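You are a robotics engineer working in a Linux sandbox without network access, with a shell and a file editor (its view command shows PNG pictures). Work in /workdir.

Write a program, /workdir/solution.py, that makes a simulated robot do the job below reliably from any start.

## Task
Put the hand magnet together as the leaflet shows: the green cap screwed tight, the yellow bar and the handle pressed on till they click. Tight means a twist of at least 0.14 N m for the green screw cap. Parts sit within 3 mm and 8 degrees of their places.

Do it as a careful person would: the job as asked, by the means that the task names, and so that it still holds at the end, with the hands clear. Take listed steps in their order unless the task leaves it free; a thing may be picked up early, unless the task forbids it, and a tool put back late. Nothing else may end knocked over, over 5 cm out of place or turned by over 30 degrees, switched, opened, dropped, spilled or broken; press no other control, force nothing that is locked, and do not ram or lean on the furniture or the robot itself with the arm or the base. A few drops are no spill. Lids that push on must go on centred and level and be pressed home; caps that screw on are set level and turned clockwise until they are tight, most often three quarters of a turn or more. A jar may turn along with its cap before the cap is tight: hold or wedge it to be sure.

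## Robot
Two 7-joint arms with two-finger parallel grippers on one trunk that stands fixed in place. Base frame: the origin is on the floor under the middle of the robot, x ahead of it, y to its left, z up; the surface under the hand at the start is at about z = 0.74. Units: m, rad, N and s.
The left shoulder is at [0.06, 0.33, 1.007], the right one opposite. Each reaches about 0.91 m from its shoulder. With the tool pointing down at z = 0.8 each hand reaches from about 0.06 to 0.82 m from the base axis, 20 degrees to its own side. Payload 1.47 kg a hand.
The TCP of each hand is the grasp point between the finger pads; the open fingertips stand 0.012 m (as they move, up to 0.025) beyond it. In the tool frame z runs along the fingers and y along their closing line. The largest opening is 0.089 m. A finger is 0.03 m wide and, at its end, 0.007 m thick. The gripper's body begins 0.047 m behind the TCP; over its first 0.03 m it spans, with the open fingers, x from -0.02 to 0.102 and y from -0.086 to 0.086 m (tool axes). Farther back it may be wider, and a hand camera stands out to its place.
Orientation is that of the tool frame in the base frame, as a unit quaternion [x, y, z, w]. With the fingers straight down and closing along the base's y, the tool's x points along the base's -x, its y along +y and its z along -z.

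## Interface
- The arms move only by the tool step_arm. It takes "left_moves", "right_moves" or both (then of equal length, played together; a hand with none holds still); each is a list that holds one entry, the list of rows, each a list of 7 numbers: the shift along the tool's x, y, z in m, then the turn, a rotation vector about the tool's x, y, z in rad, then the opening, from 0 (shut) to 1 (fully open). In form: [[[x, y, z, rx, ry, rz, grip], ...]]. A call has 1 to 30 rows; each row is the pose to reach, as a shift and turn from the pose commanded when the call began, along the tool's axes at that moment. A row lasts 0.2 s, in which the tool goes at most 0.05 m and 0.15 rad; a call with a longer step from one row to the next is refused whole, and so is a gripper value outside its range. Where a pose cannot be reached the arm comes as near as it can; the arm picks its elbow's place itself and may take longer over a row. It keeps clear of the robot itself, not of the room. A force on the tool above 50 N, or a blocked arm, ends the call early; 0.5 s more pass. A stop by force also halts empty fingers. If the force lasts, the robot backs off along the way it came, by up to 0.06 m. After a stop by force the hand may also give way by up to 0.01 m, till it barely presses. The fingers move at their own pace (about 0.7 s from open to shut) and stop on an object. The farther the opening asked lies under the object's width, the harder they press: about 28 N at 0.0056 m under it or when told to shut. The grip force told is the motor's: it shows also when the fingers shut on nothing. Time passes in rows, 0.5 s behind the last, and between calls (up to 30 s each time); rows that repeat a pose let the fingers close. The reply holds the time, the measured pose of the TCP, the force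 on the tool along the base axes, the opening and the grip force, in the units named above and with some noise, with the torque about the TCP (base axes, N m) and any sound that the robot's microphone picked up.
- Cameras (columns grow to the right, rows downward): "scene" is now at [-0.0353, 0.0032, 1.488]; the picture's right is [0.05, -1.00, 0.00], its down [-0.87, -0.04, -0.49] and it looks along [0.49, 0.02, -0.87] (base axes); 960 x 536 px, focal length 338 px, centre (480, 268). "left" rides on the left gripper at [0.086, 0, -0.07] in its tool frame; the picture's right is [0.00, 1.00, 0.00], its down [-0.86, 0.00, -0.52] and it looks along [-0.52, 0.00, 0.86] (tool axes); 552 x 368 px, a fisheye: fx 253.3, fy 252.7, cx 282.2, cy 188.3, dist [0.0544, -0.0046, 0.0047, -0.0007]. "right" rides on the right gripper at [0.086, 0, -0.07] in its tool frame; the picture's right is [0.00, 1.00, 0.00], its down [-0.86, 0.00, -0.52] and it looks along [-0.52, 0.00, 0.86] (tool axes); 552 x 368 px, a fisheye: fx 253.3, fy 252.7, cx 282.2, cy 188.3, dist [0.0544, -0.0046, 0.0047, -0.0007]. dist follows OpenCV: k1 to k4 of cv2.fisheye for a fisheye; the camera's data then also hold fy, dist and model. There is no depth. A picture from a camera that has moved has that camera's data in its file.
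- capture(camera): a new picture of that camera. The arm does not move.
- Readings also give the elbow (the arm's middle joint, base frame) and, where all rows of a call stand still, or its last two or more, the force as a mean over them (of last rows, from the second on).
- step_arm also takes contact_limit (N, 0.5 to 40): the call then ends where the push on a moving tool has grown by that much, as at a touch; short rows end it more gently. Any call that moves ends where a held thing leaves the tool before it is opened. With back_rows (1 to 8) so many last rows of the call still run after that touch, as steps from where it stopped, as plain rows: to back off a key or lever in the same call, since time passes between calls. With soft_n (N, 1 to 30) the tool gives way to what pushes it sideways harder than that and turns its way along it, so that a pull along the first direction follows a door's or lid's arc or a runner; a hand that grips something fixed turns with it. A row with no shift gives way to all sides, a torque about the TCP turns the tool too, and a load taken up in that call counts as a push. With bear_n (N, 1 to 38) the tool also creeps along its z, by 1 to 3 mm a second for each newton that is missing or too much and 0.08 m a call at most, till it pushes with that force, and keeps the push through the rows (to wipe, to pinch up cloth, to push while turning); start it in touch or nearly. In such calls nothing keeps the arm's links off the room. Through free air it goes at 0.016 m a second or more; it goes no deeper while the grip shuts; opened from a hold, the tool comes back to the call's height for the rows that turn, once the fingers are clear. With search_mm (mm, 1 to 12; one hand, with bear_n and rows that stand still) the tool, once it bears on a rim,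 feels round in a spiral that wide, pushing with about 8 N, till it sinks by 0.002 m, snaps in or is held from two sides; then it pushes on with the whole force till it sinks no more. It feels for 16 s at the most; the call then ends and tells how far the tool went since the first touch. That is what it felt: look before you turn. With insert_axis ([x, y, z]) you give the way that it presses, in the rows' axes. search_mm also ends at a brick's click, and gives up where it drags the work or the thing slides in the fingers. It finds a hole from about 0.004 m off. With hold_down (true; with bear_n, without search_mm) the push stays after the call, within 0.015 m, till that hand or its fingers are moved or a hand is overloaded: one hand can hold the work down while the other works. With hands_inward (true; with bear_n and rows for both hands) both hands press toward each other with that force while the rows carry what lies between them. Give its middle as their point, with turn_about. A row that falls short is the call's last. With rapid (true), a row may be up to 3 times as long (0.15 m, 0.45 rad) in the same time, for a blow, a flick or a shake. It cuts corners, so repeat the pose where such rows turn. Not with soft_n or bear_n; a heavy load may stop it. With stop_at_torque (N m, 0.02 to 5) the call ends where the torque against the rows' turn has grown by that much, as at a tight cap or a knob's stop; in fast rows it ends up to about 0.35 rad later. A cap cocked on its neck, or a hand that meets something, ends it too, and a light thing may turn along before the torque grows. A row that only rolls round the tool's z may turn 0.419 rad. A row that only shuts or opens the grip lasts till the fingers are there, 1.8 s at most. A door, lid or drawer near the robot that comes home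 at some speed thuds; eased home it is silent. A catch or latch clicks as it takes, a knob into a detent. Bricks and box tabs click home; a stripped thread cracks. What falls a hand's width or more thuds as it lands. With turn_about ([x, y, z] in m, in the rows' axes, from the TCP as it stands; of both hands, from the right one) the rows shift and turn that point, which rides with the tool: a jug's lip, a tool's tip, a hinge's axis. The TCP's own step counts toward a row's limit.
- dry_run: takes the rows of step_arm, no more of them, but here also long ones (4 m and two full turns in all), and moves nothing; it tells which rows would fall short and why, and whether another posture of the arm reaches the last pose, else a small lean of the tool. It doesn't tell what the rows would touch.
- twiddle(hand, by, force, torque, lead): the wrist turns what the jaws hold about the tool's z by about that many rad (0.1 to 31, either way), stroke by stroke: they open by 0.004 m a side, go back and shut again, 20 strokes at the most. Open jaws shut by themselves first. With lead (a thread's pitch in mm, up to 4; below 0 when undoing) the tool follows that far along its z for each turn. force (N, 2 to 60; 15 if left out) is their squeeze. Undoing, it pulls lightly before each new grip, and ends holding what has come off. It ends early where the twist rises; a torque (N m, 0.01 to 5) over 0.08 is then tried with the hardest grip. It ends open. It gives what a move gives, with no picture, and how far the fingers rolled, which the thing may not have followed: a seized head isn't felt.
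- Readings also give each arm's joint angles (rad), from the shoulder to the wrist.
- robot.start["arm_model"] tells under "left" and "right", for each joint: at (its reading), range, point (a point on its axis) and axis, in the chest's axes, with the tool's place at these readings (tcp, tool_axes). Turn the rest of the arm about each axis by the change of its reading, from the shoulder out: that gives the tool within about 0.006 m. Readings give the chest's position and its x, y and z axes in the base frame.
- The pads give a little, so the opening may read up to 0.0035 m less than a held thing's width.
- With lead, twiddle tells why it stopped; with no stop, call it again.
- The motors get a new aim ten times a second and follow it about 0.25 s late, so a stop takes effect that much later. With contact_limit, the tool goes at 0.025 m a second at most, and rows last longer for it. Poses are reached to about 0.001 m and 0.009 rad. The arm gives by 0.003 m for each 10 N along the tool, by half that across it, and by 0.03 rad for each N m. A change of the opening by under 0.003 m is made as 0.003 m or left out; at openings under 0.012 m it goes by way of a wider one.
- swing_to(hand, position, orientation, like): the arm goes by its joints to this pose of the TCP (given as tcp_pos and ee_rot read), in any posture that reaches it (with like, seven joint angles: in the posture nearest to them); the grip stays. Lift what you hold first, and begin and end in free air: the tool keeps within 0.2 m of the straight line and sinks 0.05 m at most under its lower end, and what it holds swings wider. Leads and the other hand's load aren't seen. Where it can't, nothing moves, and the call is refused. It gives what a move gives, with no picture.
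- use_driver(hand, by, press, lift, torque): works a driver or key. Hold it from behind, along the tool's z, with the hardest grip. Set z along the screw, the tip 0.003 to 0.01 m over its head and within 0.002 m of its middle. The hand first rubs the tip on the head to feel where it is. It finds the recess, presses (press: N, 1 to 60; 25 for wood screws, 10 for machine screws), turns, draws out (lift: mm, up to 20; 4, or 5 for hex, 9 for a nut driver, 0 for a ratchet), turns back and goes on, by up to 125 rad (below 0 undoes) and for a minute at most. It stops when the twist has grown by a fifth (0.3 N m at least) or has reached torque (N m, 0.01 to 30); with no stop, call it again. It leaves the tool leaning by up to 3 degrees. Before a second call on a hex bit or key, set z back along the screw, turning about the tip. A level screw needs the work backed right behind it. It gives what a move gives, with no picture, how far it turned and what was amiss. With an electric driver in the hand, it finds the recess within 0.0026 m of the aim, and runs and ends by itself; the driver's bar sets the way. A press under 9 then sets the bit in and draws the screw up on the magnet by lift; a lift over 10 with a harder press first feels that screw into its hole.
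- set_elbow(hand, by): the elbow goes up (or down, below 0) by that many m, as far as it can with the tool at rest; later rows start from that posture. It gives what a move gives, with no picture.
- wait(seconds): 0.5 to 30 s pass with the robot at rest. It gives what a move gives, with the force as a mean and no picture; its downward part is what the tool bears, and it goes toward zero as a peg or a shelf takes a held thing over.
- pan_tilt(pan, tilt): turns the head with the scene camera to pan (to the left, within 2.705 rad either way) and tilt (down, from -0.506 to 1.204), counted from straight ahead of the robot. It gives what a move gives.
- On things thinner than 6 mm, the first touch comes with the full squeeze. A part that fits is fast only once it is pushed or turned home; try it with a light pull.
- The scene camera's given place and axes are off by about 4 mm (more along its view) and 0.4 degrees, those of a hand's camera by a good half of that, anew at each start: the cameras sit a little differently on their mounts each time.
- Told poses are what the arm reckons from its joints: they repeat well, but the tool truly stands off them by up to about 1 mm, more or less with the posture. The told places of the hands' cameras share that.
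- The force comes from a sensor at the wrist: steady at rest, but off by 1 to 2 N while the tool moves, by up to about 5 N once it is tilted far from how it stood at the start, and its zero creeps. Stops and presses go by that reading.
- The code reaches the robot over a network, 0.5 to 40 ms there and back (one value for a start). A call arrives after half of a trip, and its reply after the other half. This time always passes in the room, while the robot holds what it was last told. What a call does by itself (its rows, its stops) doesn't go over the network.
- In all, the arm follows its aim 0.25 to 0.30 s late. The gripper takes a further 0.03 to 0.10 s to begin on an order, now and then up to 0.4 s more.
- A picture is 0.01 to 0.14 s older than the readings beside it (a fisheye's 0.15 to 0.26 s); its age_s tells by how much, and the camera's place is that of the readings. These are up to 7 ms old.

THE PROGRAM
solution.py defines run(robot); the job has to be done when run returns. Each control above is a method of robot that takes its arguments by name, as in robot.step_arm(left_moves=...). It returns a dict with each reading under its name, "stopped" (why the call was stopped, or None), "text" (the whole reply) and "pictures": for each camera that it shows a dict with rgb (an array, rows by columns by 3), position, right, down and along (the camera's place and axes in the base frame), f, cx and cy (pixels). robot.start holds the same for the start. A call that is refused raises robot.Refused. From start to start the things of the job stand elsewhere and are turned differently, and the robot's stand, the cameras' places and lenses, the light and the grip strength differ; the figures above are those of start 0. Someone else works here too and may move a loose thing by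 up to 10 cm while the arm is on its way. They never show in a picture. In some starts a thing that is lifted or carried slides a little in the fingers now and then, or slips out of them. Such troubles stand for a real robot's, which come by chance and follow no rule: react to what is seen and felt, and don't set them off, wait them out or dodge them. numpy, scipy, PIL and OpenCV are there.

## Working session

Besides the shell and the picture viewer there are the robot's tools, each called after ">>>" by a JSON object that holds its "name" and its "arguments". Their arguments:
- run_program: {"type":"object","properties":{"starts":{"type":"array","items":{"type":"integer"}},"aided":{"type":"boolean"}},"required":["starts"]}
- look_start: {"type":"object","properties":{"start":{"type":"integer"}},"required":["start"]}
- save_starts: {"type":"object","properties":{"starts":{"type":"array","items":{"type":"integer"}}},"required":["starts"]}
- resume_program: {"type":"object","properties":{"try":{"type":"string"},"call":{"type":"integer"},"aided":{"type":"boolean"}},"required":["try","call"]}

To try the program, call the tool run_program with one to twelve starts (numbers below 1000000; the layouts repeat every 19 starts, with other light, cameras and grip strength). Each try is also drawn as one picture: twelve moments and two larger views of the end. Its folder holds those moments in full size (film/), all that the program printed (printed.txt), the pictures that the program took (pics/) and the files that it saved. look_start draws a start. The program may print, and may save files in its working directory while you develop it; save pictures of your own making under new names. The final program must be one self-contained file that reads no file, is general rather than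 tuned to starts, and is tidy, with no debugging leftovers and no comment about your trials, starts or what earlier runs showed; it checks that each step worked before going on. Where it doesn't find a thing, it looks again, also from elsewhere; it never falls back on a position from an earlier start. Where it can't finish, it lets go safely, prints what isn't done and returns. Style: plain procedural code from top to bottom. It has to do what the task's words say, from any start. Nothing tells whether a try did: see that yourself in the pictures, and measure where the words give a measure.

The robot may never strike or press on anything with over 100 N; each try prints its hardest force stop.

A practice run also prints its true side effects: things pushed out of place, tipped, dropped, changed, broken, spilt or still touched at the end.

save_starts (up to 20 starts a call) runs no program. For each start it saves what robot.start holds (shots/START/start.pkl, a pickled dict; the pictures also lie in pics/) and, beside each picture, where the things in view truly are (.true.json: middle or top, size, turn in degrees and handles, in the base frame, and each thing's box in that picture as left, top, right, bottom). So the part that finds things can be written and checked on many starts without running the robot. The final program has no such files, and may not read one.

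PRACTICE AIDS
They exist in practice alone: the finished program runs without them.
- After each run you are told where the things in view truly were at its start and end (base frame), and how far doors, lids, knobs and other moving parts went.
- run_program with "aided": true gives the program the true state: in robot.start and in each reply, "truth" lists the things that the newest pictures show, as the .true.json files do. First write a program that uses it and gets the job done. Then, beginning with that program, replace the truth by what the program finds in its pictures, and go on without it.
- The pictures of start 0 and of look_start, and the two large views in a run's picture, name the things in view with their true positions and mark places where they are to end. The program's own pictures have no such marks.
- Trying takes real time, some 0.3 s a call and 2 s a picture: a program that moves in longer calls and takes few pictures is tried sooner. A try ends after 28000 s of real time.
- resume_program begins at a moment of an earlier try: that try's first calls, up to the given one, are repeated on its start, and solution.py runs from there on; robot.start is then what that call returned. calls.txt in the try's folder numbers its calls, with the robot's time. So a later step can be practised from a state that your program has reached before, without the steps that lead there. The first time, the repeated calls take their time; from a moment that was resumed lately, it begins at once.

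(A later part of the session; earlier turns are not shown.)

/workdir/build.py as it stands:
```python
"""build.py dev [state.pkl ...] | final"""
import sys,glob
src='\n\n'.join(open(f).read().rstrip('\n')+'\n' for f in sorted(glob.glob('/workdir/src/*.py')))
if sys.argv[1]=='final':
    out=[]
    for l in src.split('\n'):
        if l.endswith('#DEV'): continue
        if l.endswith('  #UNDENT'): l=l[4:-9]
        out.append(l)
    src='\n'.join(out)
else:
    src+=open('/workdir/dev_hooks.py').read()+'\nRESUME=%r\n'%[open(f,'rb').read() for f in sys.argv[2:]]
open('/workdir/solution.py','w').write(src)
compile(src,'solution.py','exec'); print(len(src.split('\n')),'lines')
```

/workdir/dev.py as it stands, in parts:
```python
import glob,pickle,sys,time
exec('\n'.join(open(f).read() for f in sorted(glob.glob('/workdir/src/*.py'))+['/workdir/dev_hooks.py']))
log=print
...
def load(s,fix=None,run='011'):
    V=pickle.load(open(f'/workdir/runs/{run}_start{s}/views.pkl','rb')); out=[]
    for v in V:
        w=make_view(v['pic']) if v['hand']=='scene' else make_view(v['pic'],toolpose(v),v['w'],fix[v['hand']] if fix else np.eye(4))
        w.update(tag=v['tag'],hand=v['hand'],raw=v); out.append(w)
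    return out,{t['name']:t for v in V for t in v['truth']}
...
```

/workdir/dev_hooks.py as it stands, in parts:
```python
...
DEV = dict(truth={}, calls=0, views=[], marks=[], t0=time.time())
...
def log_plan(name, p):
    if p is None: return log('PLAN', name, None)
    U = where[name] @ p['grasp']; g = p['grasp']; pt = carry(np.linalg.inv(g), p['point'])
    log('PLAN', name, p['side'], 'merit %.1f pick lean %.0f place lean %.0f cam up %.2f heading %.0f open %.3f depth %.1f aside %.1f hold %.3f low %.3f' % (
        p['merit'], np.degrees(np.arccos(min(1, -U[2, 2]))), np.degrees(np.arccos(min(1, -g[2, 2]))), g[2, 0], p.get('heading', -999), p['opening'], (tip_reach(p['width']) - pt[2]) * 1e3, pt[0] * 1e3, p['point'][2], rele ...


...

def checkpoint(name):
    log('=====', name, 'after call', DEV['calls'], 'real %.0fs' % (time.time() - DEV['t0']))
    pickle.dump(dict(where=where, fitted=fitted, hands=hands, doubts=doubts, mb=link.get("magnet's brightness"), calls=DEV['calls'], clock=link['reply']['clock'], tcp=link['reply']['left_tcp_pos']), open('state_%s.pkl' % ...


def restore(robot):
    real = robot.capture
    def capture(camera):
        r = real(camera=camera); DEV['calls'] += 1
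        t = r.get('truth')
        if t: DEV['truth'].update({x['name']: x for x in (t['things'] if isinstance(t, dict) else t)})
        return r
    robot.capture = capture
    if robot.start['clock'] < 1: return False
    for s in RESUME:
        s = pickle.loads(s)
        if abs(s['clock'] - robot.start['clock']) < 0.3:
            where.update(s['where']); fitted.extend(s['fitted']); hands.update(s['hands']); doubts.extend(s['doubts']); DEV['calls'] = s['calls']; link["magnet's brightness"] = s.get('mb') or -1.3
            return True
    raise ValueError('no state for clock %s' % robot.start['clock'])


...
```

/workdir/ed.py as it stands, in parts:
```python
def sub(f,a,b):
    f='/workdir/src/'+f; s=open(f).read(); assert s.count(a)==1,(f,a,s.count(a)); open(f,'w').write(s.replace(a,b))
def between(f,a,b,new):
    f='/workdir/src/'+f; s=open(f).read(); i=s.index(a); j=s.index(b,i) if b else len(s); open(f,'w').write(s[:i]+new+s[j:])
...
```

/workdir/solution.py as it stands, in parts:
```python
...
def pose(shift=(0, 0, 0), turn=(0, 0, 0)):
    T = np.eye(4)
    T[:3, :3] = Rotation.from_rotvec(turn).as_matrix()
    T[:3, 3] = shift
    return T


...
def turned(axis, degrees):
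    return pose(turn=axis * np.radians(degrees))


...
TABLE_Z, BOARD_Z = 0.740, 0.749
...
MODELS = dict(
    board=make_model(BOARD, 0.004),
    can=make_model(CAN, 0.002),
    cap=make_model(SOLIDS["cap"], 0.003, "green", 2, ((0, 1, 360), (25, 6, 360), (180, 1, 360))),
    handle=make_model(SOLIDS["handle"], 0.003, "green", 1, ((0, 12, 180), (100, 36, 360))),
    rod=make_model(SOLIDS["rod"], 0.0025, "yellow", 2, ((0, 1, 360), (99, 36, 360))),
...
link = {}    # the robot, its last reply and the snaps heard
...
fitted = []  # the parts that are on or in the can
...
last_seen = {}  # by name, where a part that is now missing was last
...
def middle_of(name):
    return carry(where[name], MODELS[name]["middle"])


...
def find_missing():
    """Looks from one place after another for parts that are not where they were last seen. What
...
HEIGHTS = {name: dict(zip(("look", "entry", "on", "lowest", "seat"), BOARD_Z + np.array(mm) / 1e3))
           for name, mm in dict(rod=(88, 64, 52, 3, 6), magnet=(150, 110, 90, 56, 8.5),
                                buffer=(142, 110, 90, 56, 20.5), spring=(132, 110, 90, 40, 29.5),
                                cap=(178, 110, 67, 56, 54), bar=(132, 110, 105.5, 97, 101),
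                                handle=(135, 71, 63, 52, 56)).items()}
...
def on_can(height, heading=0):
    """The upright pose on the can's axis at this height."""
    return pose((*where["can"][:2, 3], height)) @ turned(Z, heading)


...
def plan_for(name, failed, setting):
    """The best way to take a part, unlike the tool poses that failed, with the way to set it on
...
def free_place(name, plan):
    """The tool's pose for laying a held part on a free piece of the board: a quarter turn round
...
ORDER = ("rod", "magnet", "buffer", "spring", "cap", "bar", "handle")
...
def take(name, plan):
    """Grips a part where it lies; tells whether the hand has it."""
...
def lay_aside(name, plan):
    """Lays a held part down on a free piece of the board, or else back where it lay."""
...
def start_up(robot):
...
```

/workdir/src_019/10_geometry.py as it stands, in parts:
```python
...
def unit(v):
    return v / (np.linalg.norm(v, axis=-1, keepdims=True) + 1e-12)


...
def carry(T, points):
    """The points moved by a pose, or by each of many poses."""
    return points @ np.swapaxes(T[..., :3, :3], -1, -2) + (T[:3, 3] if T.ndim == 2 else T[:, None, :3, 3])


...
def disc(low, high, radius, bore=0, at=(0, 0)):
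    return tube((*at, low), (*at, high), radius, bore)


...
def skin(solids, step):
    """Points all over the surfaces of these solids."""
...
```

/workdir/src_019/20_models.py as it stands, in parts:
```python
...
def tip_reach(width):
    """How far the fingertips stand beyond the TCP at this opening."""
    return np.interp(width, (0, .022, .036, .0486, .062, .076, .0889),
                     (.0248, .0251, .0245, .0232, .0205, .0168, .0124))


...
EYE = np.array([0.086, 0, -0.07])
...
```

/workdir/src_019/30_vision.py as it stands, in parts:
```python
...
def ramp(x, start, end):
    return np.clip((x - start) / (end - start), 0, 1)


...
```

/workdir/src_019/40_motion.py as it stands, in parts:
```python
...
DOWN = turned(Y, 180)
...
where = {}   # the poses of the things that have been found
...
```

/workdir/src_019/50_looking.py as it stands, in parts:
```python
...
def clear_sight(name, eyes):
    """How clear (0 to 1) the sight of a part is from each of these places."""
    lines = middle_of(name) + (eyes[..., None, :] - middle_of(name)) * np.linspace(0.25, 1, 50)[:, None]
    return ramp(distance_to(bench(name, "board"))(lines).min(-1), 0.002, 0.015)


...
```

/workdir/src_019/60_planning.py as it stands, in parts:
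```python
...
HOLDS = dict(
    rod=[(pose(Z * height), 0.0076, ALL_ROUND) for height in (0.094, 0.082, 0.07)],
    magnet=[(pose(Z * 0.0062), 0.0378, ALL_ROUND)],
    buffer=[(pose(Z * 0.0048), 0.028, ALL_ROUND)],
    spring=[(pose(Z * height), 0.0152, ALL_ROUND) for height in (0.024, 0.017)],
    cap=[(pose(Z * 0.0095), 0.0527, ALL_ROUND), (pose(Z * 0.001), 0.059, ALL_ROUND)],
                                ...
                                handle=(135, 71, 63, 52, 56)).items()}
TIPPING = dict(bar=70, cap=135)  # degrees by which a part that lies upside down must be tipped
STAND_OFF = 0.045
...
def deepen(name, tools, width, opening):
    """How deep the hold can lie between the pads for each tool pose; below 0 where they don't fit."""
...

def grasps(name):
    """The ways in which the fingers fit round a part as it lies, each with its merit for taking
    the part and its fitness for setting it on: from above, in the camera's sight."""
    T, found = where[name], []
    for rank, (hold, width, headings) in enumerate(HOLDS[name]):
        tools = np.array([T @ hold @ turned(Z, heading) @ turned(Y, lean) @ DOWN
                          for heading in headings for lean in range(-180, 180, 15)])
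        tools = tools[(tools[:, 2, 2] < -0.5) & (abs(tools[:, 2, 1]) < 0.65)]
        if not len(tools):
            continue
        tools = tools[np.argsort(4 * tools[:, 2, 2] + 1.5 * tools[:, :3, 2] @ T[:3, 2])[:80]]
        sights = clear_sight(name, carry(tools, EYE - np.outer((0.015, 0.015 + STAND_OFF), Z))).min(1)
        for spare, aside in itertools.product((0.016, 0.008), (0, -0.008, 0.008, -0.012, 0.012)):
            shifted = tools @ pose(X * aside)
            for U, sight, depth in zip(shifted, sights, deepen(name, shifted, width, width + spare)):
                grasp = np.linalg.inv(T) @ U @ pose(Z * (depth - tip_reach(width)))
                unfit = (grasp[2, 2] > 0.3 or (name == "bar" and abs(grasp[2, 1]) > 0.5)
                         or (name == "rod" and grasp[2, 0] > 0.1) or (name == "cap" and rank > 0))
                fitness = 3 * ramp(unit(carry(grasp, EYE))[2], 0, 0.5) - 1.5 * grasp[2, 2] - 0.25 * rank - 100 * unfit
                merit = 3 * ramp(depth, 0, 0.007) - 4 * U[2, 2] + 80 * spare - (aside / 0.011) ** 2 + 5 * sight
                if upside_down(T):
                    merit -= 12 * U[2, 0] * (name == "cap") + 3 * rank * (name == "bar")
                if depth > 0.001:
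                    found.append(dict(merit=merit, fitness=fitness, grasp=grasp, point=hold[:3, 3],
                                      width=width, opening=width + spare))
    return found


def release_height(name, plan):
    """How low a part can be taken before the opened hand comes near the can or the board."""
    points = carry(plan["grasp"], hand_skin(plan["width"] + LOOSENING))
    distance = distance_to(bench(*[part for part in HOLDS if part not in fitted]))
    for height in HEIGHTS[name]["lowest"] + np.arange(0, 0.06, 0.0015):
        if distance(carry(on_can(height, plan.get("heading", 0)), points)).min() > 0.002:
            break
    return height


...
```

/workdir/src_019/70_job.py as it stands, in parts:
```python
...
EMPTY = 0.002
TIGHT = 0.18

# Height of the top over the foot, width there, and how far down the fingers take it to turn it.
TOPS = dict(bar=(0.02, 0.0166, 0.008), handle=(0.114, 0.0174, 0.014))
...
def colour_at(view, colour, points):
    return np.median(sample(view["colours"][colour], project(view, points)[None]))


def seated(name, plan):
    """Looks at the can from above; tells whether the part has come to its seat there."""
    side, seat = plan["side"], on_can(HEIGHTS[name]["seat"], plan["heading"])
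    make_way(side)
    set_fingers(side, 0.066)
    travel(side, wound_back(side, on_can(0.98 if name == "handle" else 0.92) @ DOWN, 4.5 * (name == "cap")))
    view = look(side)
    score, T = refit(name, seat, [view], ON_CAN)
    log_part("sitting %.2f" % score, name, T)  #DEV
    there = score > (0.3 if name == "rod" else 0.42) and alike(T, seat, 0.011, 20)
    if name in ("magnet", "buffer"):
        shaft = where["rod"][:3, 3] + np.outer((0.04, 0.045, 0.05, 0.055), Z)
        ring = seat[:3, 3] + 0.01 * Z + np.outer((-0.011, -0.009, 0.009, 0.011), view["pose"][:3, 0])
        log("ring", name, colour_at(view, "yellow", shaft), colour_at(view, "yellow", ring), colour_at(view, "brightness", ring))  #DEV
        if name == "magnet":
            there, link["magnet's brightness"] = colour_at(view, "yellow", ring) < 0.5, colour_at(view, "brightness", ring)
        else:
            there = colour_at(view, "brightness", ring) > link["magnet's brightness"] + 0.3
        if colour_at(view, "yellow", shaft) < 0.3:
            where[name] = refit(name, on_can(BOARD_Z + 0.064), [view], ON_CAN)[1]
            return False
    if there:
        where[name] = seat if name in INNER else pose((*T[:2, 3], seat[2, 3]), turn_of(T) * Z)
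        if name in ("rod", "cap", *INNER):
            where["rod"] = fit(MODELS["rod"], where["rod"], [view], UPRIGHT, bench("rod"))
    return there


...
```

```bash
cd /workdir && export OMP_NUM_THREADS=1 && sed -n '/===== cap/,/===== handle/p' runs/019_start43/log.txt | grep -v "^    #" | cut -c1-200 | head -120
```

```text
===== cap after call 146 real 364s
PLAN cap left merit 21.5 pick lean 8 place lean 15 cam up -0.26 heading 270 open 0.069 depth 10.2 aside 0.0 hold 0.009 low 0.805 [ 0.84 -0.05  0.11  2.58 -0.18  0.69  0.58] [0.62 0.28 0.03 1.7  0.02 1
  view 24 left drift [0.32 1.45 0.72] [-0.15 -0.06 -0.05] board 0.79 n 225
neighbour bar 0.61
there 0.72 cap [285.9  59.8 756.5] tilt 16.3 yaw -90.6 ERR [-0.1  0.8  0.5] true tilt 17 yaw 15.0
  view 25 left drift [0.15 1.43 1.07] [-0.16 -0.02  0.01] board 0.77 n 141
neighbour bar 0.61
there 0.64 cap [285.8  59.7 756.7] tilt 16.3 yaw -90.6 ERR [-0.2  0.7  0.7] true tilt 17 yaw 15.0
  view 26 left drift [-0.38  0.36  1.39] [ 0.09 -0.13  0.08] board 0.74 n 586
  view 27 left drift [0.25 1.35 0.35] [-0.12 -0.03 -0.05] board 0.72 n 324
  view 28 left drift [0.4  0.42 0.66] [-0.14  0.07  0.07] board 0.75 n 560
  view 29 left drift [ 0.85 -0.36  0.56] [ 0.19  0.06 -0.01] board 0.80 n 702
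search 0.78 cap [286.   59.7 757. ] tilt 16.1 yaw -89.4 ERR [0.  0.7 1. ] true tilt 17 yaw 15.0
PLAN cap left merit 21.6 pick lean 1 place lean 15 cam up -0.26 heading 240 open 0.069 depth 7.7 aside 0.0 hold 0.009 low 0.805 [ 0.8  -0.12  0.09  2.67 -0.01  0.58  0.9 ] [0.62 0.28 0.03 1.7  0.02 1.
  view 30 left drift [-0.15  1.4   0.42] [-0.07 -0.03 -0.03] board 0.68 n 145
neighbour bar 0.67
there 0.74 cap [286.1  59.8 756.7] tilt 16.1 yaw -89.4 ERR [0.1 0.8 0.7] true tilt 17 yaw 15.0
  view 31 left drift [-0.35  1.58  0.99] [-0.08 -0.06 -0.01] board 0.71 n 108
neighbour bar 0.64
there 0.67 cap [285.9  59.8 756.9] tilt 16.2 yaw -89.4 ERR [-0.1  0.8  0.9] true tilt 17 yaw 15.0
  view 32 left drift [1.29 0.84 0.5 ] [-0.15  0.08 -0.04] board 0.73 n 609
in hand cap [0.23 0.71] [-0.3  0.7  0.9][ -0.1 -14.2  -0.1]
held cap [441.1  29.9 933.3] tilt 14.3 yaw -120.0 ERR [ 0.1 -0.1  0.3] true tilt 14 yaw -13.0
NOTE replan2
  view 33 left drift [ 0.42  1.4  -0.22] [-0.19  0.21  0.17] board 0.74 n 536
in hand cap [0.64 0.64] [ 0.3 -0.4  0.3][ 0.  -0.7  0. ]
held cap [439.6  31.2 933.6] tilt 0.8 yaw -119.8 ERR [-0.4  1.2 -0.4] true tilt 0 yaw -14.0
goal 0.59 rod [439.7  31.5 807. ] tilt 0.0 yaw 90.0 ERR [-0.3  0.5  0. ] true tilt 0 yaw 22.0
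thread cap 0.0 0.0 foot 0.8065 low 0.8050
  view 34 left drift [-0.2   0.48  0.16] [ 0.08 -0.02  0.08] board 0.74 n 399
sitting 0.74 cap [440.8  30.9 814.8] tilt 1.2 yaw -120.0 ERR [-0.2  0.9 -0.2] true tilt 0 yaw -14.0
  view 35 left drift [-0.6  -0.02  0.55] [0.21 0.01 0.1 ] board 0.78 n 305
over 0.71 cap [441.1  30.8 814.9] tilt 0.8 yaw -120.0 ERR [ 0.1  0.8 -0.1] true tilt 0 yaw -14.0
  view 36 left drift [-1.76  0.65  0.58] [0.2  0.04 0.1 ] board 0.78 n 313
over 0.72 cap [441.   30.7 811.1] tilt 0.5 yaw 0.0 ERR [-1.   0.7  0.1] true tilt 0 yaw -8.0
===== bar after call 240 real 629s
PLAN bar left merit 14.8 pick lean 0 place lean 90 cam up 0.00 heading -999 open 0.036 depth 6.1 aside 0.0 hold 0.010 low 0.876 [ 0.94  0.11  0.13  2.41 -0.03  0.62  1.5 ] None
  view 37 left drift [-1.39  0.97  1.3 ] [ 0.12  0.03 -0.12] board 0.63 n 155
there 0.64 bar [260.  -41.4 747.6] tilt 90.1 yaw 22.0 ERR [-2.   0.6 -0.4] true tilt 90 yaw 23.0
  view 38 left drift [-1.57  1.22  1.46] [ 0.06  0.09 -0.06] board 0.65 n 101
there 0.47 bar [259.8 -41.4 748. ] tilt 90.1 yaw 22.7 ERR [-2.2  0.6 -0. ] true tilt 90 yaw 23.0
  view 39 left drift [-1.58 -0.09 -0.41] [ 0.03 -0.18  0.11] board 0.73 n 429
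  view 40 left drift [-1.64  0.55 -0.35] [-0.17  0.04  0.06] board 0.77 n 548
  view 41 left drift [-1.04  0.86  0.06] [-0.13  0.1   0.08] board 0.74 n 232
  view 42 left drift [-1.75  0.42  0.16] [-0.04 -0.    0.01] board 0.80 n 538
search 0.63 bar [346.4 229.2 757.2] tilt 90.0 yaw 111.9 ERR [-1.6  0.2  0.2] true tilt 90 yaw 112.0
PLAN bar right merit 18.9 pick lean 0 place lean 90 cam up 1.00 heading 180 open 0.057 depth 6.3 aside -0.0 hold 0.015 low 0.846 [ 1.02  0.71  0.09  1.47 -0.07  0.97  0.75] [ 0.22  0.41  0.04  2.35  1
  view 43 right drift [-1.98  0.67 -0.38] [-0.19  0.05  0.22] board 0.76 n 341
there 0.62 bar [346.  229.  757.3] tilt 90.0 yaw 112.1 ERR [-2.  -0.   0.3] true tilt 90 yaw 112.0
  view 44 right drift [-2.05  0.52 -0.25] [-0.14  0.11  0.22] board 0.77 n 202
there 0.58 bar [346.2 229.  757.6] tilt 90.0 yaw 111.4 ERR [-1.8  0.   0.6] true tilt 90 yaw 112.0
  view 45 right drift [-1.15  1.25 -0.1 ] [ 0.05 -0.05 -0.02] board 0.69 n 177
in hand bar [0.7 0.7] [0.4 0.  0.7][-0.  0.  0.]
held bar [440.4  32.  891.6] tilt 0.3 yaw 179.6 ERR [-0.6 -0.   0.6] true tilt 1 yaw 180.0
goal 0.60 rod [440.9  31.8 807. ] tilt 0.0 yaw 90.0 ERR [-1.1  1.8  0. ] true tilt 0 yaw 24.0
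thread bar 0.0 0.0 foot 0.8582 low 0.8460
  view 46 right drift [-1.05  1.04  0.06] [ 0.07 -0.09  0.  ] board 0.70 n 174
in hand bar [0.7 0.7] [ 0.2 -0.2  0.5][-0.  0.  0.]
held bar [440.1  31.6 891.5] tilt 0.2 yaw -179.8 ERR [-0.9 -0.4  0.5] true tilt 1 yaw -180.0
goal 0.61 rod [440.9  31.6 807. ] tilt 0.0 yaw 90.0 ERR [-1.1  1.6 -0. ] true tilt 0 yaw 24.0
thread bar 0.0 0.0 foot 0.8586 low 0.8460
  view 47 right drift [-1.01  0.82  0.01] [ 0.12 -0.07 -0.02] board 0.70 n 176
in hand bar [0.7 0.7] [ 0.4 -0.1  0.8][-0.  0.  0.]
held bar [440.2  31.9 891. ] tilt 0.3 yaw -179.8 ERR [-0.8 -0.1  1. ] true tilt 1 yaw -180.0
goal 0.60 rod [440.9  31.5 807. ] tilt 0.0 yaw 90.0 ERR [-1.1  1.5 -0. ] true tilt 0 yaw 24.0
thread bar 0.0011 0.0 foot 0.8575 low 0.8460
  view 48 right drift [-1.1   1.27  0.03] [ 0.08 -0.09 -0.  ] board 0.68 n 178
in hand bar [0.68 0.68] [0.3 0.2 0.6][-0.  -0.1  0. ]
held bar [440.5  32.1 891.3] tilt 0.3 yaw -179.7 ERR [-0.5  0.1  0.3] true tilt 0 yaw -180.0
goal 0.60 rod [441.   31.7 807. ] tilt 0.0 yaw 90.0 ERR [-1.   1.7 -0. ] true tilt 0 yaw 24.0
thread bar -0.0011 0.0 foot 0.8597 low 0.8460
  view 49 right drift [-0.88  1.   -0.04] [ 0.09 -0.04  0.  ] board 0.68 n 180
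in hand bar [0.7 0.7] [ 0.4 -0.2  0.7][-0.  0.  0.]
held bar [440.8  31.2 891.3] tilt 0.3 yaw -179.7 ERR [-1.2  0.2  1.3] true tilt 1 yaw -180.0
goal 0.60 rod [441.   31.7 807. ] tilt 0.0 yaw 90.0 ERR [-1.   1.7 -0. ] true tilt 0 yaw 24.0
thread bar 0.0 0.0011 foot 0.8588 low 0.8460
  view 50 right drift [-1.03  1.22 -0.07] [ 0.08 -0.09  0.01] board 0.67 n 179
in hand bar [0.7 0.7] [ 0.4 -0.4  0.7][-0.  0.  0.]
held bar [440.1  32.6 890.8] tilt 0.2 yaw -179.8 ERR [-0.9  0.6  0.8] true tilt 0 yaw -180.0
goal 0.60 rod [441.   31.7 807. ] tilt 0.0 yaw 90.0 ERR [-1.   1.7 -0. ] true tilt 0 yaw 24.0
thread bar 0.0 -0.0011 foot 0.8585 low 0.8460
  view 51 right drift [-1.02  1.26  0.17] [ 0.04 -0.08  0.05] board 0.68 n 181
in hand bar [0.7 0.7] [ 0.6 -0.3  0.8][-0.   0.1  0. ]
held bar [440.3  32.5 891.8] tilt 0.2 yaw -179.7 ERR [-0.7  0.5  0.8] true tilt 0 yaw -180.0
goal 0.59 rod [440.9  32.  807. ] tilt 0.0 yaw 90.0 ERR [-1.1  2.   0. ] true tilt 0 yaw 24.0
thread bar 0.0022 0.0 foot 0.8525 low 0.8460
  view 52 right drift [-1.39  0.68 -0.29] [0.03 0.07 0.08] board 0.72 n 487
sitting 0.60 bar [441.3  31.3 860.1] tilt 3.2 yaw 179.8 ERR [-0.7  1.3 -0.9] true tilt 0 yaw -180.0
heading bar -89.63478797065557
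  view 53 right drift [-0.92  0.81 -0.  ] [-0.04 -0.03  0.08] board 0.76 n 745
to turn bar [441.3  31.2 859.4] tilt 0.4 yaw -179.8 ERR [-0.7  1.2 -1.6] true tilt 0 yaw -180.0
  view 54 right drift [-0.9   0.87 -0.37] [-0.04  0.09  0.1 ] board 0.75 n 374
turned bar [440.9  31.6 859.1] tilt 0.7 yaw 90.1 ERR [-1.1  1.6 -1.9] true tilt 0 yaw 90.0
heading bar -0.054422868083761955
===== handle after call 360 real 831s
```

```bash
cd /workdir && export OMP_NUM_THREADS=1 && sed -n '/===== bar/,/===== handle/p' runs/019_start31/log.txt | grep -v "^    #\|^  view" | cut -c1-200 | head -40; sed -n '/===== bar/,/===== handle/p' runs/019_start30/log.txt | grep -v "^    #\|^  view" | cut -c1-300 | head -20
```

```text
===== bar after call 236 real 628s
PLAN bar left merit 15.2 pick lean 0 place lean 90 cam up 0.00 heading -999 open 0.036 depth 6.9 aside -0.0 hold 0.010 low 0.876 [ 0.66  0.04  0.05  2.51 -0.    0.6   0.67] None
there 0.68 bar [359.7  72.2 748.5] tilt 90.0 yaw -3.2 ERR [-0.3 -0.8  0.5] true tilt 90 yaw -3.0
there 0.53 bar [359.9  72.5 748.7] tilt 90.2 yaw -3.1 ERR [-0.1 -0.5  0.7] true tilt 90 yaw -3.0
search 0.67 bar [511.9 -34.8 757.6] tilt 90.0 yaw -93.3 ERR [-0.1 -0.8  0.6] true tilt 90 yaw -93.0
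PLAN bar left merit 20.4 pick lean 0 place lean 90 cam up 1.00 heading 120 open 0.057 depth 6.7 aside -0.0 hold 0.015 low 0.846 [ 0.66  0.53  0.03  1.77 -0.02  0.85 -2.5 ] [ 1.02  0.54 -0.03  2.12 -1.
neighbour handle 0.58
there 0.03 bar [511.6 -34.1 757.6] tilt 90.0 yaw -95.5 ERR [ 17.6 -65.1   0.6] true tilt 90 yaw -100.0
search 0.64 bar [493.8  29.7 757.8] tilt 90.0 yaw -99.7 ERR [-0.2 -1.3  0.8] true tilt 90 yaw -100.0
PLAN bar left merit 14.2 pick lean 0 place lean 90 cam up -0.00 heading -999 open 0.036 depth 6.9 aside -8.0 hold 0.010 low 0.876 [ 0.6   0.39  0.02  1.98 -0.01  0.78 -1.11] None
there 0.58 bar [494.6  29.  758. ] tilt 90.1 yaw -99.8 ERR [ 0.6 -2.   1. ] true tilt 90 yaw -100.0
there 0.66 bar [494.7  28.9 757.9] tilt 90.1 yaw -99.6 ERR [ 0.7 -2.1  0.9] true tilt 90 yaw -100.0
search 0.68 bar [480.3 -32.9 757.3] tilt 90.0 yaw -9.6 ERR [-0.7 -0.9  0.3] true tilt 90 yaw -9.0
PLAN bar left merit 20.3 pick lean 0 place lean 90 cam up 1.00 heading 120 open 0.057 depth 6.4 aside 0.0 hold 0.015 low 0.846 [ 0.68  0.47  0.04  1.86 -0.03  0.82 -1.  ] [ 1.02  0.54 -0.03  2.12 -1.6
neighbour handle 0.55
there 0.69 bar [480.2 -33.  757.5] tilt 90.0 yaw -8.4 ERR [-0.8 -1.   0.5] true tilt 90 yaw -9.0
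there 0.65 bar [480.  -33.4 757.8] tilt 90.0 yaw -9.3 ERR [-1.  -1.4  0.8] true tilt 90 yaw -9.0
in hand bar [0.75 0.75] [1.  1.1 1.4][-0.  -0.1  0. ]
held bar [541.5  80.2 891.2] tilt 0.1 yaw 120.1 ERR [-0.5 -0.8  0.2] true tilt 1 yaw 120.0
goal 0.49 rod [541.1  79.3 807. ] tilt 0.0 yaw -164.9 ERR [-0.9 -1.7  0. ] true tilt 0 yaw 107.0
thread bar 0.0 0.0 foot 0.8512 low 0.8460
sitting 0.57 bar [542.2  78.9 861.8] tilt 2.4 yaw 120.3 ERR [ 0.2 -1.1  0.8] true tilt 0 yaw 120.0
heading bar -30.18715090446821
to turn bar [540.7  78.5 859.4] tilt 0.1 yaw 120.0 ERR [-1.3 -1.5 -1.6] true tilt 0 yaw 120.0
turned bar [541.   79.3 859.2] tilt 0.4 yaw 89.8 ERR [-1.  -0.7 -1.8] true tilt 0 yaw 90.0
heading bar 0.23862404160502138
===== handle after call 382 real 867s
===== bar after call 251 real 666s
PLAN bar left merit 18.2 pick lean 8 place lean 75 cam up 0.97 heading 390 open 0.057 depth 2.5 aside 0.0 hold 0.015 low 0.846 [ 1.13  0.49  0.12  1.87 -0.24  0.69  0.91] [ 0.44  0.55  0.14  2.56 -0.47 -1.24 -0.05]
neighbour handle 0.52
there 0.65 bar [ 268.4 -216.5  750.4] tilt 66.7 yaw 64.2 ERR [-2.6 -0.5 -0.6] true tilt 71 yaw 62.0
there 0.56 bar [ 267.7 -216.7  749.8] tilt 66.7 yaw 67.0 ERR [-3.3 -0.7 -1.2] true tilt 71 yaw 62.0
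in hand bar [0.55 0.67] [ 0.6 -0.1  3.5][ 0.8 -5.7 -0.2]
held bar [457.6 -98.6 889.2] tilt 5.8 yaw 31.0 ERR [-0.4 -1.6 -1.8] true tilt 5 yaw 34.0
NOTE replan1
REFUSED swing left [0.55 0.02 1.01] [ 0.5  -0.03  0.03  2.36 -0.21 -0.03 -0.04] [ 0.43  0.11  0.13  2.49 -0.64 -0.84  0.32] Refused: it found no way there; nothing moved
in hand bar [0.68 0.68] [0.4 0.  0.7][-0.  -0.2  0. ]
held bar [439.4 -71.1 891.8] tilt 0.2 yaw -0.1 ERR [-1.6 -2.1 -0.2] true tilt 1 yaw 0.0
goal 0.56 rod [439.9 -70.2 807. ] tilt 0.0 yaw 119.9 ERR [-2.1 -1.2  0. ] true tilt 0 yaw 165.0
thread bar 0.0 0.0 foot 0.8515 low 0.8460
sitting 0.61 bar [441.2 -70.7 861.9] tilt 2.4 yaw -0.6 ERR [-0.8 -1.7  0.9] true tilt 0 yaw 0.0
heading bar -89.48995375189747
to turn bar [441.  -70.1 860.1] tilt 0.4 yaw -1.2 ERR [-1.  -1.1 -0.9] true tilt 0 yaw 0.0
turned bar [440.7 -70.3 859.9] tilt 0.8 yaw -89.7 ERR [-1.3 -1.3 -1.1] true tilt 0 yaw -90.0
heading bar -0.33456044056083556
===== handle after call 309 real 774s
```

```bash
cd /workdir && export OMP_NUM_THREADS=1 && sed -n '/===== cap/,/search/p' runs/019_start43/log.txt | cut -c1-260 | head -40; sed -n '/===== bar/,/===== handle/p' runs/019_start43/log.txt | grep -A12 "view 45" | cut -c1-260
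```

```text
===== cap after call 146 real 364s
PLAN cap left merit 21.5 pick lean 8 place lean 15 cam up -0.26 heading 270 open 0.069 depth 10.2 aside 0.0 hold 0.009 low 0.805 [ 0.84 -0.05  0.11  2.58 -0.18  0.69  0.58] [0.62 0.28 0.03 1.7  0.02 1.41 0.12]
    #147 255s swing_to right  [ 457.  -365.1 1011.6] F [0.0, 0.0, 0.3] T [0.0, 0.0, 0.0] w 0.0655 0.1   [ 0.1 -0.3 -0.2  2.2 -0.1  1.2 -1.1]
    #148 257s swing_to right  [ 218.8 -550.  1020.1] F [-0.3, 0.0, 0.3] T [0.01, -0.05, 0.01] w 0.0655 0.0   [-0.5 -0.8 -0.3  2.5 -0.2  1.4 -2.3]
    #149 258s step_arm left  [ 218.7  548.4 1019.9] F [-0.2, 0.0, 0.1] T [0.0, -0.02, 0.02] w 0.0691 0.1   
    #150 262s swing_to left  [377.7 335.9 980.4] F [-0.2, 0.0, 0.6] T [-0.01, -0.02, 0.0] w 0.0691 0.2   [ 0.2 -0.5 -0.1  2.5 -0.2  1.2 -0.9]
    #151 264s swing_to left  [280.6  51.3 912.8] F [-0.1, 0.4, 0.4] T [-0.06, -0.01, 0.01] w 0.0691 0.2   [ 0.8 -0.3  0.1  2.5 -0.1  1.   0.5]
    #152 265s step_arm left  [281.2  52.6 813.2] F [-0.1, 0.7, 0.3] T [-0.11, -0.01, 0.01] w 0.0691 0.0   
  view 24 left drift [0.32 1.45 0.72] [-0.15 -0.06 -0.05] board 0.79 n 225
neighbour bar 0.61
there 0.72 cap [285.9  59.8 756.5] tilt 16.3 yaw -90.6 ERR [-0.1  0.8  0.5] true tilt 17 yaw 15.0
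    #155 270s step_arm left {'contact_limit': 4} [284.2  57.6 769.2] F [-0.4, 0.7, 0.8] T [-0.11, -0.04, 0.0] w 0.0691 0.1   
  view 25 left drift [0.15 1.43 1.07] [-0.16 -0.02  0.01] board 0.77 n 141
neighbour bar 0.61
there 0.64 cap [285.8  59.7 756.7] tilt 16.3 yaw -90.6 ERR [-0.2  0.7  0.7] true tilt 17 yaw 15.0
    #158 272s step_arm left  [284.2  57.7 769.3] F [-0.3, 0.6, 0.9] T [-0.1, -0.04, 0.0] w 0.0691 0.0   
    #159 273s step_arm left  [284.2  57.7 769.5] F [-0.3, 0.8, 0.9] T [-0.11, -0.03, 0.0] w 0.0588 27.5   
    #160 274s step_arm left  [284.2  57.8 769.5] F [-0.4, 0.6, 0.8] T [-0.09, -0.05, 0.0] w 0.0688 0.2   
    #161 276s step_arm left  [281.2  51.9 814.6] F [0.1, 0.5, 0.6] T [-0.07, 0.01, 0.0] w 0.0688 0.0   
    #162 277s step_arm left  [281.3  52.4 814.6] F [-0.1, 0.5, 0.5] T [-0.08, 0.0, -0.01] w 0.0199 0.2   
    #163 279s step_arm left  [281.5  52.7 915.6] F [-0.3, 0.5, 0.6] T [-0.08, -0.03, -0.02] w 0.0199 0.1   
    #164 282s swing_to left  [285.8  58.1 929.1] F [0.0, 0.0, 0.0] T [0.02, 0.01, 0.01] w 0.0199 0.0   [ 0.7 -0.4  0.1  2.5  0.1  1.   2.3]
    #167 286s step_arm left  [286.1  58.4 928.9] F [0.1, -0.2, 0.1] T [0.05, 0.02, 0.02] w 0.0199 0.0   
    #170 290s step_arm left  [285.9  58.3 928.9] F [0.1, 0.2, 0.2] T [-0.01, 0.01, 0.01] w 0.0199 0.1   
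    #173 294s step_arm left  [285.8  57.8 929.1] F [-0.1, -0.1, 0.0] T [0.01, 0.0, 0.01] w 0.0199 0.1   
  view 26 left drift [-0.38  0.36  1.39] [ 0.09 -0.13  0.08] board 0.74 n 586
  view 27 left drift [0.25 1.35 0.35] [-0.12 -0.03 -0.05] board 0.72 n 324
  view 28 left drift [0.4  0.42 0.66] [-0.14  0.07  0.07] board 0.75 n 560
  view 29 left drift [ 0.85 -0.36  0.56] [ 0.19  0.06 -0.01] board 0.80 n 702
search 0.78 cap [286.   59.7 757. ] tilt 16.1 yaw -89.4 ERR [0.  0.7 1. ] true tilt 17 yaw 15.0
  view 45 right drift [-1.15  1.25 -0.1 ] [ 0.05 -0.05 -0.02] board 0.69 n 177
in hand bar [0.7 0.7] [0.4 0.  0.7][-0.  0.  0.]
held bar [440.4  32.  891.6] tilt 0.3 yaw 179.6 ERR [-0.6 -0.   0.6] true tilt 1 yaw 180.0
goal 0.60 rod [440.9  31.8 807. ] tilt 0.0 yaw 90.0 ERR [-1.1  1.8  0. ] true tilt 0 yaw 24.0
    #290 492s step_arm right  [441.4  12.3 895.8] F [-0.2, 0.0, 0.7] T [-0.14, 0.0, -0.03] w 0.042 27.5   
    #291 493s step_arm right {'contact_limit': 4} [442.4  12.3 889. ] F [0.3, -0.1, 0.2] T [-0.05, -0.01, 0.06] w 0.042 27.5   
    #292 497s step_arm right {'contact_limit': 3} [442.   12.1 872.4] F [-0.2, -0.2, 0.7] T [-0.12, -0.01, -0.04] w 0.042 27.9  stopped in row 14 (right hand): the force on the tool changed by as much as was asked; the commanded pose now  
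thread bar 0.0 0.0 foot 0.8582 low 0.8460
    #293 498s step_arm right  [442.1  12.2 894.4] F [-0.3, 0.0, 0.1] T [-0.04, -0.01, -0.04] w 0.042 27.5   
    #294 498s step_arm right  [441.2  12.3 895.7] F [-0.2, 0.1, 0.0] T [-0.03, -0.01, -0.03] w 0.042 27.7   
  view 46 right drift [-1.05  1.04  0.06] [ 0.07 -0.09  0.  ] board 0.70 n 174
in hand bar [0.7 0.7] [ 0.2 -0.2  0.5][-0.  0.  0.]
held bar [440.1  31.6 891.5] tilt 0.2 yaw -179.8 ERR [-0.9 -0.4  0.5] true tilt 1 yaw -180.0
```

```bash
cd /workdir && export OMP_NUM_THREADS=1 && cat > e1.py <<'EOF'
from ed import *
between(J,'    if name in ("magnet", "buffer"):\n        shaft','        if colour_at(view, "yellow", shaft) < 0.3:','''    if name in ("magnet", "buffer"):
        shaft = where["rod"][:3, 3] + np.outer((0.04, 0.045, 0.05, 0.055), Z)
        mouth = carry(where["can"], skin([disc(61, 62, 14, 12)], 0.004))
        there = (colour_at(view, "brightness", mouth) < MAGNET_DARK) == (name == "magnet")
        log("ring", name, colour_at(view, "yellow", shaft), colour_at(view, "yellow", mouth), colour_at(view, "brightness", mouth))  #DEV
''')
sub(J,'TIGHT = 0.18\n','TIGHT = 0.18\nMAGNET_DARK = -1.38  # the can is darker inside than this only while the magnet is uppermost\n')
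EOF
cat ed.py; python e1.py; sed -n '/^def seated/,/^def bear/p' src/70_job.py; python - <<'EOF'
from dev import *
p=skin([disc(61, 62, 14, 12)], 0.004); print(p.shape, np.hypot(p[:,0],p[:,1]).min(), np.hypot(p[:,0],p[:,1]).max())
EOF
```

```text
def sub(f,a,b):
    f='/workdir/src/'+f; s=open(f).read(); assert s.count(a)==1,(f,a,s.count(a)); open(f,'w').write(s.replace(a,b))
def between(f,a,b,new):
    f='/workdir/src/'+f; s=open(f).read(); i=s.index(a); j=s.index(b,i) if b else len(s); open(f,'w').write(s[:i]+new+s[j:])
V,M,L,P,J='30_vision.py','40_motion.py','50_looking.py','60_planning.py','70_job.py'
def seated(name, plan):
    """Looks at the can from above; tells whether the part has come to its seat there."""
    side, seat = plan["side"], on_can(HEIGHTS[name]["seat"], plan["heading"])
    make_way(side)
    set_fingers(side, 0.066)
    travel(side, wound_back(side, on_can(0.98 if name == "handle" else 0.92) @ DOWN, 4.5 * (name == "cap")))
    view = look(side)
    score, T = refit(name, seat, [view], ON_CAN)
    log_part("sitting %.2f" % score, name, T)  #DEV
    there = score > (0.3 if name == "rod" else 0.42) and alike(T, seat, 0.011, 20)
    if name in ("magnet", "buffer"):
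        shaft = where["rod"][:3, 3] + np.outer((0.04, 0.045, 0.05, 0.055), Z)
        mouth = carry(where["can"], skin([disc(61, 62, 14, 12)], 0.004))
        there = (colour_at(view, "brightness", mouth) < MAGNET_DARK) == (name == "magnet")
        log("ring", name, colour_at(view, "yellow", shaft), colour_at(view, "yellow", mouth), colour_at(view, "brightness", mouth))  #DEV
        if colour_at(view, "yellow", shaft) < 0.3:
            where[name] = refit(name, on_can(BOARD_Z + 0.064), [view], ON_CAN)[1]
            return False
    if there:
        where[name] = seat if name in INNER else pose((*T[:2, 3], seat[2, 3]), turn_of(T) * Z)
        if name in ("rod", "cap", *INNER):
            where["rod"] = fit(MODELS["rod"], where["rod"], [view], UPRIGHT, bench("rod"))
    return there


def bear(side, force, shift=(0, 0, 0)):
(64, 3) 0.013999999999 0.013999999999292894
```

```bash
cd /workdir && export OMP_NUM_THREADS=1 && python - <<'EOF'
s=open('dev_hooks.py').read()
s=s.replace('''def checkpoint(name):
''','''FLIP = ()


def flip(name):
    """test only: lays a part upside down"""
    global upside_down, grasps
    real, real_grasps = upside_down, grasps
    for _ in range(4):
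        find_missing()
        if real(where[name]):
            return log('NOTE flipped', name)
        upside_down = lambda T: True
        grasps = lambda n: [p for p in real_grasps(n) if n == 'cap' or (where[n] @ p['grasp'] @ turned(Y, 70) @ np.linalg.inv(p['grasp']))[2, 2] < -0.85]
        plan = plan_for(name, [], False)
        log_plan(name, plan)
        if plan is None:
            upside_down, grasps = real, real_grasps
            plan = plan_for(name, [], False)
            log_plan(name, plan)
        if plan is not None and take(name, plan):
            lay_aside(name, plan)
        upside_down, grasps = real, real_grasps
    log('NOTE notflipped', name)


def checkpoint(name):
    if name in FLIP:
        log('===== flip' + name, 'after call', DEV['calls'])
        flip(name)
''')
s=s.replace('''mb=link.get("magnet's brightness"), ''','last_seen=last_seen, ').replace('''; link["magnet's brightness"] = s.get('mb') or -1.3''','; last_seen.update(s.get("last_seen", {}))')
open('dev_hooks.py','w').write(s)
EOF
python build.py dev && echo "FLIP = ('cap', 'bar')" >> solution.py && tail -3 solution.py
cat > t26.py <<'EOF'
from dev import *
st=pickle.load(open('shots/0/start.pkl','rb'))
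class R: start=st
for s in map(int,sys.argv[1:]):
    start_up(R); where.update(pickle.load(open(f'where{s}.pkl','rb'))); print('--',s)
    for n in ORDER[:4]:
        where[n]=on_can(HEIGHTS[n]['seat'],90); fitted.append(n)
    for n in ('cap','bar'):
        c=middle_of(n); 
        for k,h in enumerate((0,70)):
            where[n]=pose((*(where['board'][:2,3]+[(-.03,.1),(0,-.15)][k]),BOARD_Z))@turned(Z,h)@[r for r in MODELS[n]['rests'] if r[2,2]<-.9][0]
            t0=time.process_time(); p=plan_for(n,[],True) or plan_for(n,[],False); print('%.1fs'%(time.process_time()-t0),end=' '); log_plan(n,p)
            p['taken']=where[n]@p['grasp']; del where[n]; T=free_place(n,p); U=T@np.linalg.inv(p['grasp']); print('   ->',U[:3,3],'up',U[2,2],'tool z',T[:3,2],'low',carry(U,MODELS[n]['skin'])[:,2].min())
        where[n]=on_can(HEIGHTS[n]['seat'],90); fitted.append(n)
EOF
python t26.py 0 4 7
```

```text
1534 lines

RESUME=[]
FLIP = ('cap', 'bar')
-- 0
2.8s PLAN cap left merit 18.2 pick lean 15 place lean 165 cam up 0.26 heading -999 open 0.075 depth 9.1 aside 0.0 hold 0.001 low 0.864 [ 0.56 -0.    0.02  2.5  -0.3   0.81 -0.76] None
   -> [0.47 0.29 0.81] up 0.2249510543438654 tool z [ 0.   -1.   -0.03] low 0.7817166037846963
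2.2s PLAN cap right merit 18.2 pick lean 15 place lean 165 cam up 0.26 heading -999 open 0.075 depth 9.1 aside -0.0 hold 0.001 low 0.864 [0.59 0.33 0.03 2.04 0.04 1.03 0.15] None
   -> [ 0.47 -0.11  0.81] up 0.22495105434386534 tool z [ 0.42 -0.91 -0.03] low 0.7817166037844108
0.8s PLAN bar left merit 13.5 pick lean 0 place lean 180 cam up 0.00 heading -999 open 0.057 depth 3.1 aside 0.0 hold 0.015 low 0.904 [ 0.46 -0.12 -0.02  2.65 -0.    0.61 -1.13] None
   -> [0.47 0.29 0.78] up -0.34202014332566866 tool z [ 0.   -0.94 -0.34] low 0.7654727429574174
0.9s PLAN bar right merit 13.5 pick lean 0 place lean 180 cam up -0.00 heading -999 open 0.057 depth 3.1 aside -0.0 hold 0.015 low 0.904 [ 0.61  0.13  0.03  2.36 -0.01  0.66  1.  ] None
   -> [ 0.39 -0.05  0.78] up -0.3420201433256686 tool z [-0.4   0.85 -0.34] low 0.7654727429574175
-- 4
2.3s PLAN cap left merit 13.2 pick lean 15 place lean 165 cam up 0.26 heading -999 open 0.067 depth 1.7 aside -8.0 hold 0.001 low 0.864 [ 0.43  0.43 -0.01  1.86  0.05  1.11  0.13] None
   -> [0.45 0.24 0.8 ] up 0.2249510543438654 tool z [-0.26 -0.97 -0.03] low 0.7735231798143591
2.2s PLAN cap right merit 18.2 pick lean 15 place lean 165 cam up 0.26 heading -999 open 0.075 depth 9.1 aside -0.0 hold 0.001 low 0.864 [ 0.48  0.51 -0.01  1.77 -0.06  1.13 -0.2 ] None
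   -> [ 0.57 -0.18  0.81] up 0.2249510543438654 tool z [ 0.09  1.   -0.03] low 0.781720683828239
0.6s PLAN bar NoneTraceback (most recent call last):
  File "/workdir/t26.py", line 13, in <module>
    p['taken']=where[n]@p['grasp']; del where[n]; T=free_place(n,p); U=T@np.linalg.inv(p['grasp']); print('   ->',U[:3,3],'up',U[2,2],'tool z',T[:3,2],'low',carry(U,MODELS[n]['skin'])[:,2].min())
                        ~^^^^^^^^^
TypeError: 'NoneType' object is not subscriptable
```

```bash
cd /workdir && export OMP_NUM_THREADS=1 && cat > e1.py <<'EOF'
from ed import *
between(P,'def grasps(name):','def release_height','''def grasps(name):
    """The ways in which the fingers fit round a part as it lies, each with its merit for taking
    the part and its fitness for setting it on: from above, in the camera's sight. What lies
    upside down is best taken at a slant, which leaves the hand more way to tip it."""
    T, found = where[name], []
    for rank, (hold, width, headings) in enumerate(HOLDS[name]):
        tools = np.array([T @ hold @ turned(Z, heading) @ turned(Y, lean) @ DOWN
                          for heading in headings for lean in range(-180, 180, 15)])
        tools = tools[(tools[:, 2, 2] < -0.5) & (abs(tools[:, 2, 1]) < 0.65)]
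        if not len(tools):
            continue
        slants = 4 * tools[:, 2, 2] + upside_down(T) * (12 * abs(tools[:, 2, 0] + 0.5) + 3 * rank * (name == "bar"))
        best = np.argsort(slants + 1.5 * tools[:, :3, 2] @ T[:3, 2])[:80]
        tools, slants = tools[best], slants[best]
        sights = clear_sight(name, carry(tools, EYE - np.outer((0.015, 0.015 + STAND_OFF), Z))).min(1)
        for spare, aside in itertools.product((0.016, 0.008), (0, -0.008, 0.008, -0.012, 0.012)):
            shifted = tools @ pose(X * aside)
            depths = deepen(name, shifted, width, width + spare)
            merits = 3 * ramp(depths, 0, 0.007) - slants + 80 * spare - (aside / 0.011) ** 2 + 5 * sights
            for U, merit, depth in zip(shifted, merits, depths):
                grasp = np.linalg.inv(T) @ U @ pose(Z * (depth - tip_reach(width)))
                unfit = (grasp[2, 2] > 0.3 or (name == "bar" and abs(grasp[2, 1]) > 0.5)
                         or (name == "rod" and grasp[2, 0] > 0.1) or (name == "cap" and rank > 0))
                fitness = 3 * ramp(unit(carry(grasp, EYE))[2], 0, 0.5) - 1.5 * grasp[2, 2] - 0.25 * rank - 100 * unfit
                if depth > 0.001:
                    found.append(dict(merit=merit, fitness=fitness, grasp=grasp, point=hold[:3, 3],
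                                      width=width, opening=width + spare))
    return found


''')
sub(P,'TIPPING = dict(bar=70, cap=135)','TIPPING = dict(bar=80, cap=135)')
EOF
python e1.py; sed -i "s/log_plan(n,p)$/log_plan(n,p)\n            if p is None: continue/" t26.py; python t26.py 0 4 7
```

```text
-- 0
1.8s PLAN cap left merit 14.1 pick lean 30 place lean 150 cam up 0.50 heading -999 open 0.075 depth 10.3 aside 8.0 hold 0.001 low 0.864 [ 0.22 -0.03 -0.09  2.6   0.76  0.8   0.84] None
   -> [0.38 0.29 0.82] up 0.4694715627858907 tool z [-0.26 -0.97 -0.03] low 0.7924164033597934
1.4s PLAN cap right merit 14.1 pick lean 30 place lean 150 cam up 0.50 heading -999 open 0.075 depth 10.3 aside 8.0 hold 0.001 low 0.864 [ 0.63  0.56  0.02  1.7  -0.03  1.4  -0.02] None
   -> [ 0.41 -0.01  0.82] up 0.46947156278589075 tool z [-0.64  0.77 -0.03] low 0.7923659167311516
0.6s PLAN bar left merit 10.9 pick lean 30 place lean 150 cam up 0.50 heading -999 open 0.057 depth 1.3 aside 12.0 hold 0.015 low 0.904 [ 0.25 -0.13 -0.09  2.72  0.89  0.67  0.98] None
   -> [ 0.46 -0.12  0.76] up -0.1736481776669305 tool z [ 0.77  0.   -0.64] low 0.749
0.6s PLAN bar right merit 10.8 pick lean 30 place lean 150 cam up 0.50 heading -999 open 0.057 depth 1.1 aside 12.0 hold 0.015 low 0.904 [ 0.77  0.06  0.07  2.51 -0.99  0.59 -1.11] None
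   -> [ 0.39 -0.05  0.76] up -0.17364817766693028 tool z [-0.32  0.69 -0.64] low 0.7490000000000001
-- 4
1.5s PLAN cap left merit 7.2 pick lean 15 place lean 165 cam up 0.26 heading -999 open 0.067 depth 1.7 aside -8.0 hold 0.001 low 0.864 [ 0.43  0.43 -0.01  1.86  0.05  1.11  0.13] None
   -> [0.45 0.24 0.8 ] up 0.2249510543438654 tool z [-0.26 -0.97 -0.03] low 0.7735231798143591
1.4s PLAN cap right merit 14.1 pick lean 30 place lean 150 cam up 0.50 heading -999 open 0.075 depth 7.6 aside 8.0 hold 0.001 low 0.864 [0.23 0.57 0.   1.7  0.4  1.26 0.64] None
   -> [ 0.51 -0.18  0.82] up 0.46947156278589086 tool z [-0.17  0.98 -0.03] low 0.7923237155123074
0.4s PLAN bar None
0.6s PLAN bar right merit 10.8 pick lean 30 place lean 150 cam up 0.50 heading -999 open 0.057 depth 1.1 aside 12.0 hold 0.015 low 0.904 [ 0.56  0.18 -0.01  2.38 -1.06  0.46 -1.3 ] None
   -> [ 0.49 -0.1   0.76] up -0.17364817766693028 tool z [-0.32  0.69 -0.64] low 0.749
-- 7
1.5s PLAN cap left merit 14.1 pick lean 30 place lean 150 cam up 0.50 heading -999 open 0.075 depth 10.3 aside 8.0 hold 0.001 low 0.864 [ 0.8   0.37  0.03  2.03 -0.5   1.1  -0.68] None
   -> [0.43 0.19 0.82] up 0.46947156278589125 tool z [-0.26 -0.97 -0.03] low 0.7924164033597934
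1.6s PLAN cap right merit 13.0 pick lean 30 place lean 150 cam up 0.50 heading -999 open 0.075 depth 10.3 aside 8.0 hold 0.001 low 0.864 [ 0.48  0.53 -0.02  1.75 -0.11  1.37 -0.19] None
   -> [ 0.52 -0.23  0.82] up 0.46947156278589075 tool z [ 0.09  1.   -0.03] low 0.7923659167311518
0.6s PLAN bar right merit 10.9 pick lean 30 place lean 150 cam up 0.50 heading -999 open 0.057 depth 1.3 aside 12.0 hold 0.015 low 0.904 [ 0.98  0.88  0.01  1.16 -0.29  1.55 -0.51] None
   -> [ 0.52 -0.23  0.76] up -0.1736481776669305 tool z [-0.    0.77 -0.64] low 0.749
0.3s PLAN bar None
```

```bash
cd /workdir && export OMP_NUM_THREADS=1 && cat > e1.py <<'EOF'
from ed import *
sub(P,'''        slants = 4 * tools[:, 2, 2] + upside_down(T) * (12 * abs(tools[:, 2, 0] + 0.5) + 3 * rank * (name == "bar"))
''','''        slants = 4 * tools[:, 2, 2] + upside_down(T) * (12 * abs(tools[:, 2, 0] + 0.5) if name == "cap" else 3 * rank)
''')
sub(P,'''What lies
    upside down is best taken at a slant, which leaves the hand more way to tip it."""''','''A cap that lies
    upside down is best taken at a slant, which leaves the hand more way to tip it."""''')
sub(P,'TIPPING = dict(bar=80, cap=135)','TIPPING = dict(bar=72, cap=135)')
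EOF
python e1.py; sed -i "s/if p is None: continue/if p is None: print(distance_to(bench(n,'board')[1:])(carry(where[n],MODELS[n]['skin'])).min()); continue/" t26.py; python t26.py 4 7 | grep -A1 bar;  python build.py dev && echo "FLIP = ('cap', 'bar')" >> solution.py
```

```text
0.5s PLAN bar None
0.016286569
0.7s PLAN bar right merit 13.5 pick lean 0 place lean 180 cam up -0.00 heading -999 open 0.057 depth 3.1 aside -0.0 hold 0.015 low 0.904 [ 0.45  0.3  -0.01  2.12  0.01  0.72  0.78] None
   -> [ 0.56 -0.18  0.78] up -0.3090169943749473 tool z [ 0.33  0.89 -0.31] low 0.769630026284338
--
0.8s PLAN bar left merit 13.5 pick lean 0 place lean 180 cam up 0.00 heading -999 open 0.057 depth 3.1 aside 0.0 hold 0.015 low 0.904 [ 0.57  0.16  0.02  2.32 -0.01  0.67 -0.97] None
   -> [0.52 0.19 0.78] up -0.30901699437494734 tool z [ 0.   -0.95 -0.31] low 0.769630026284338
0.3s PLAN bar None
0.004528775
1536 lines
```

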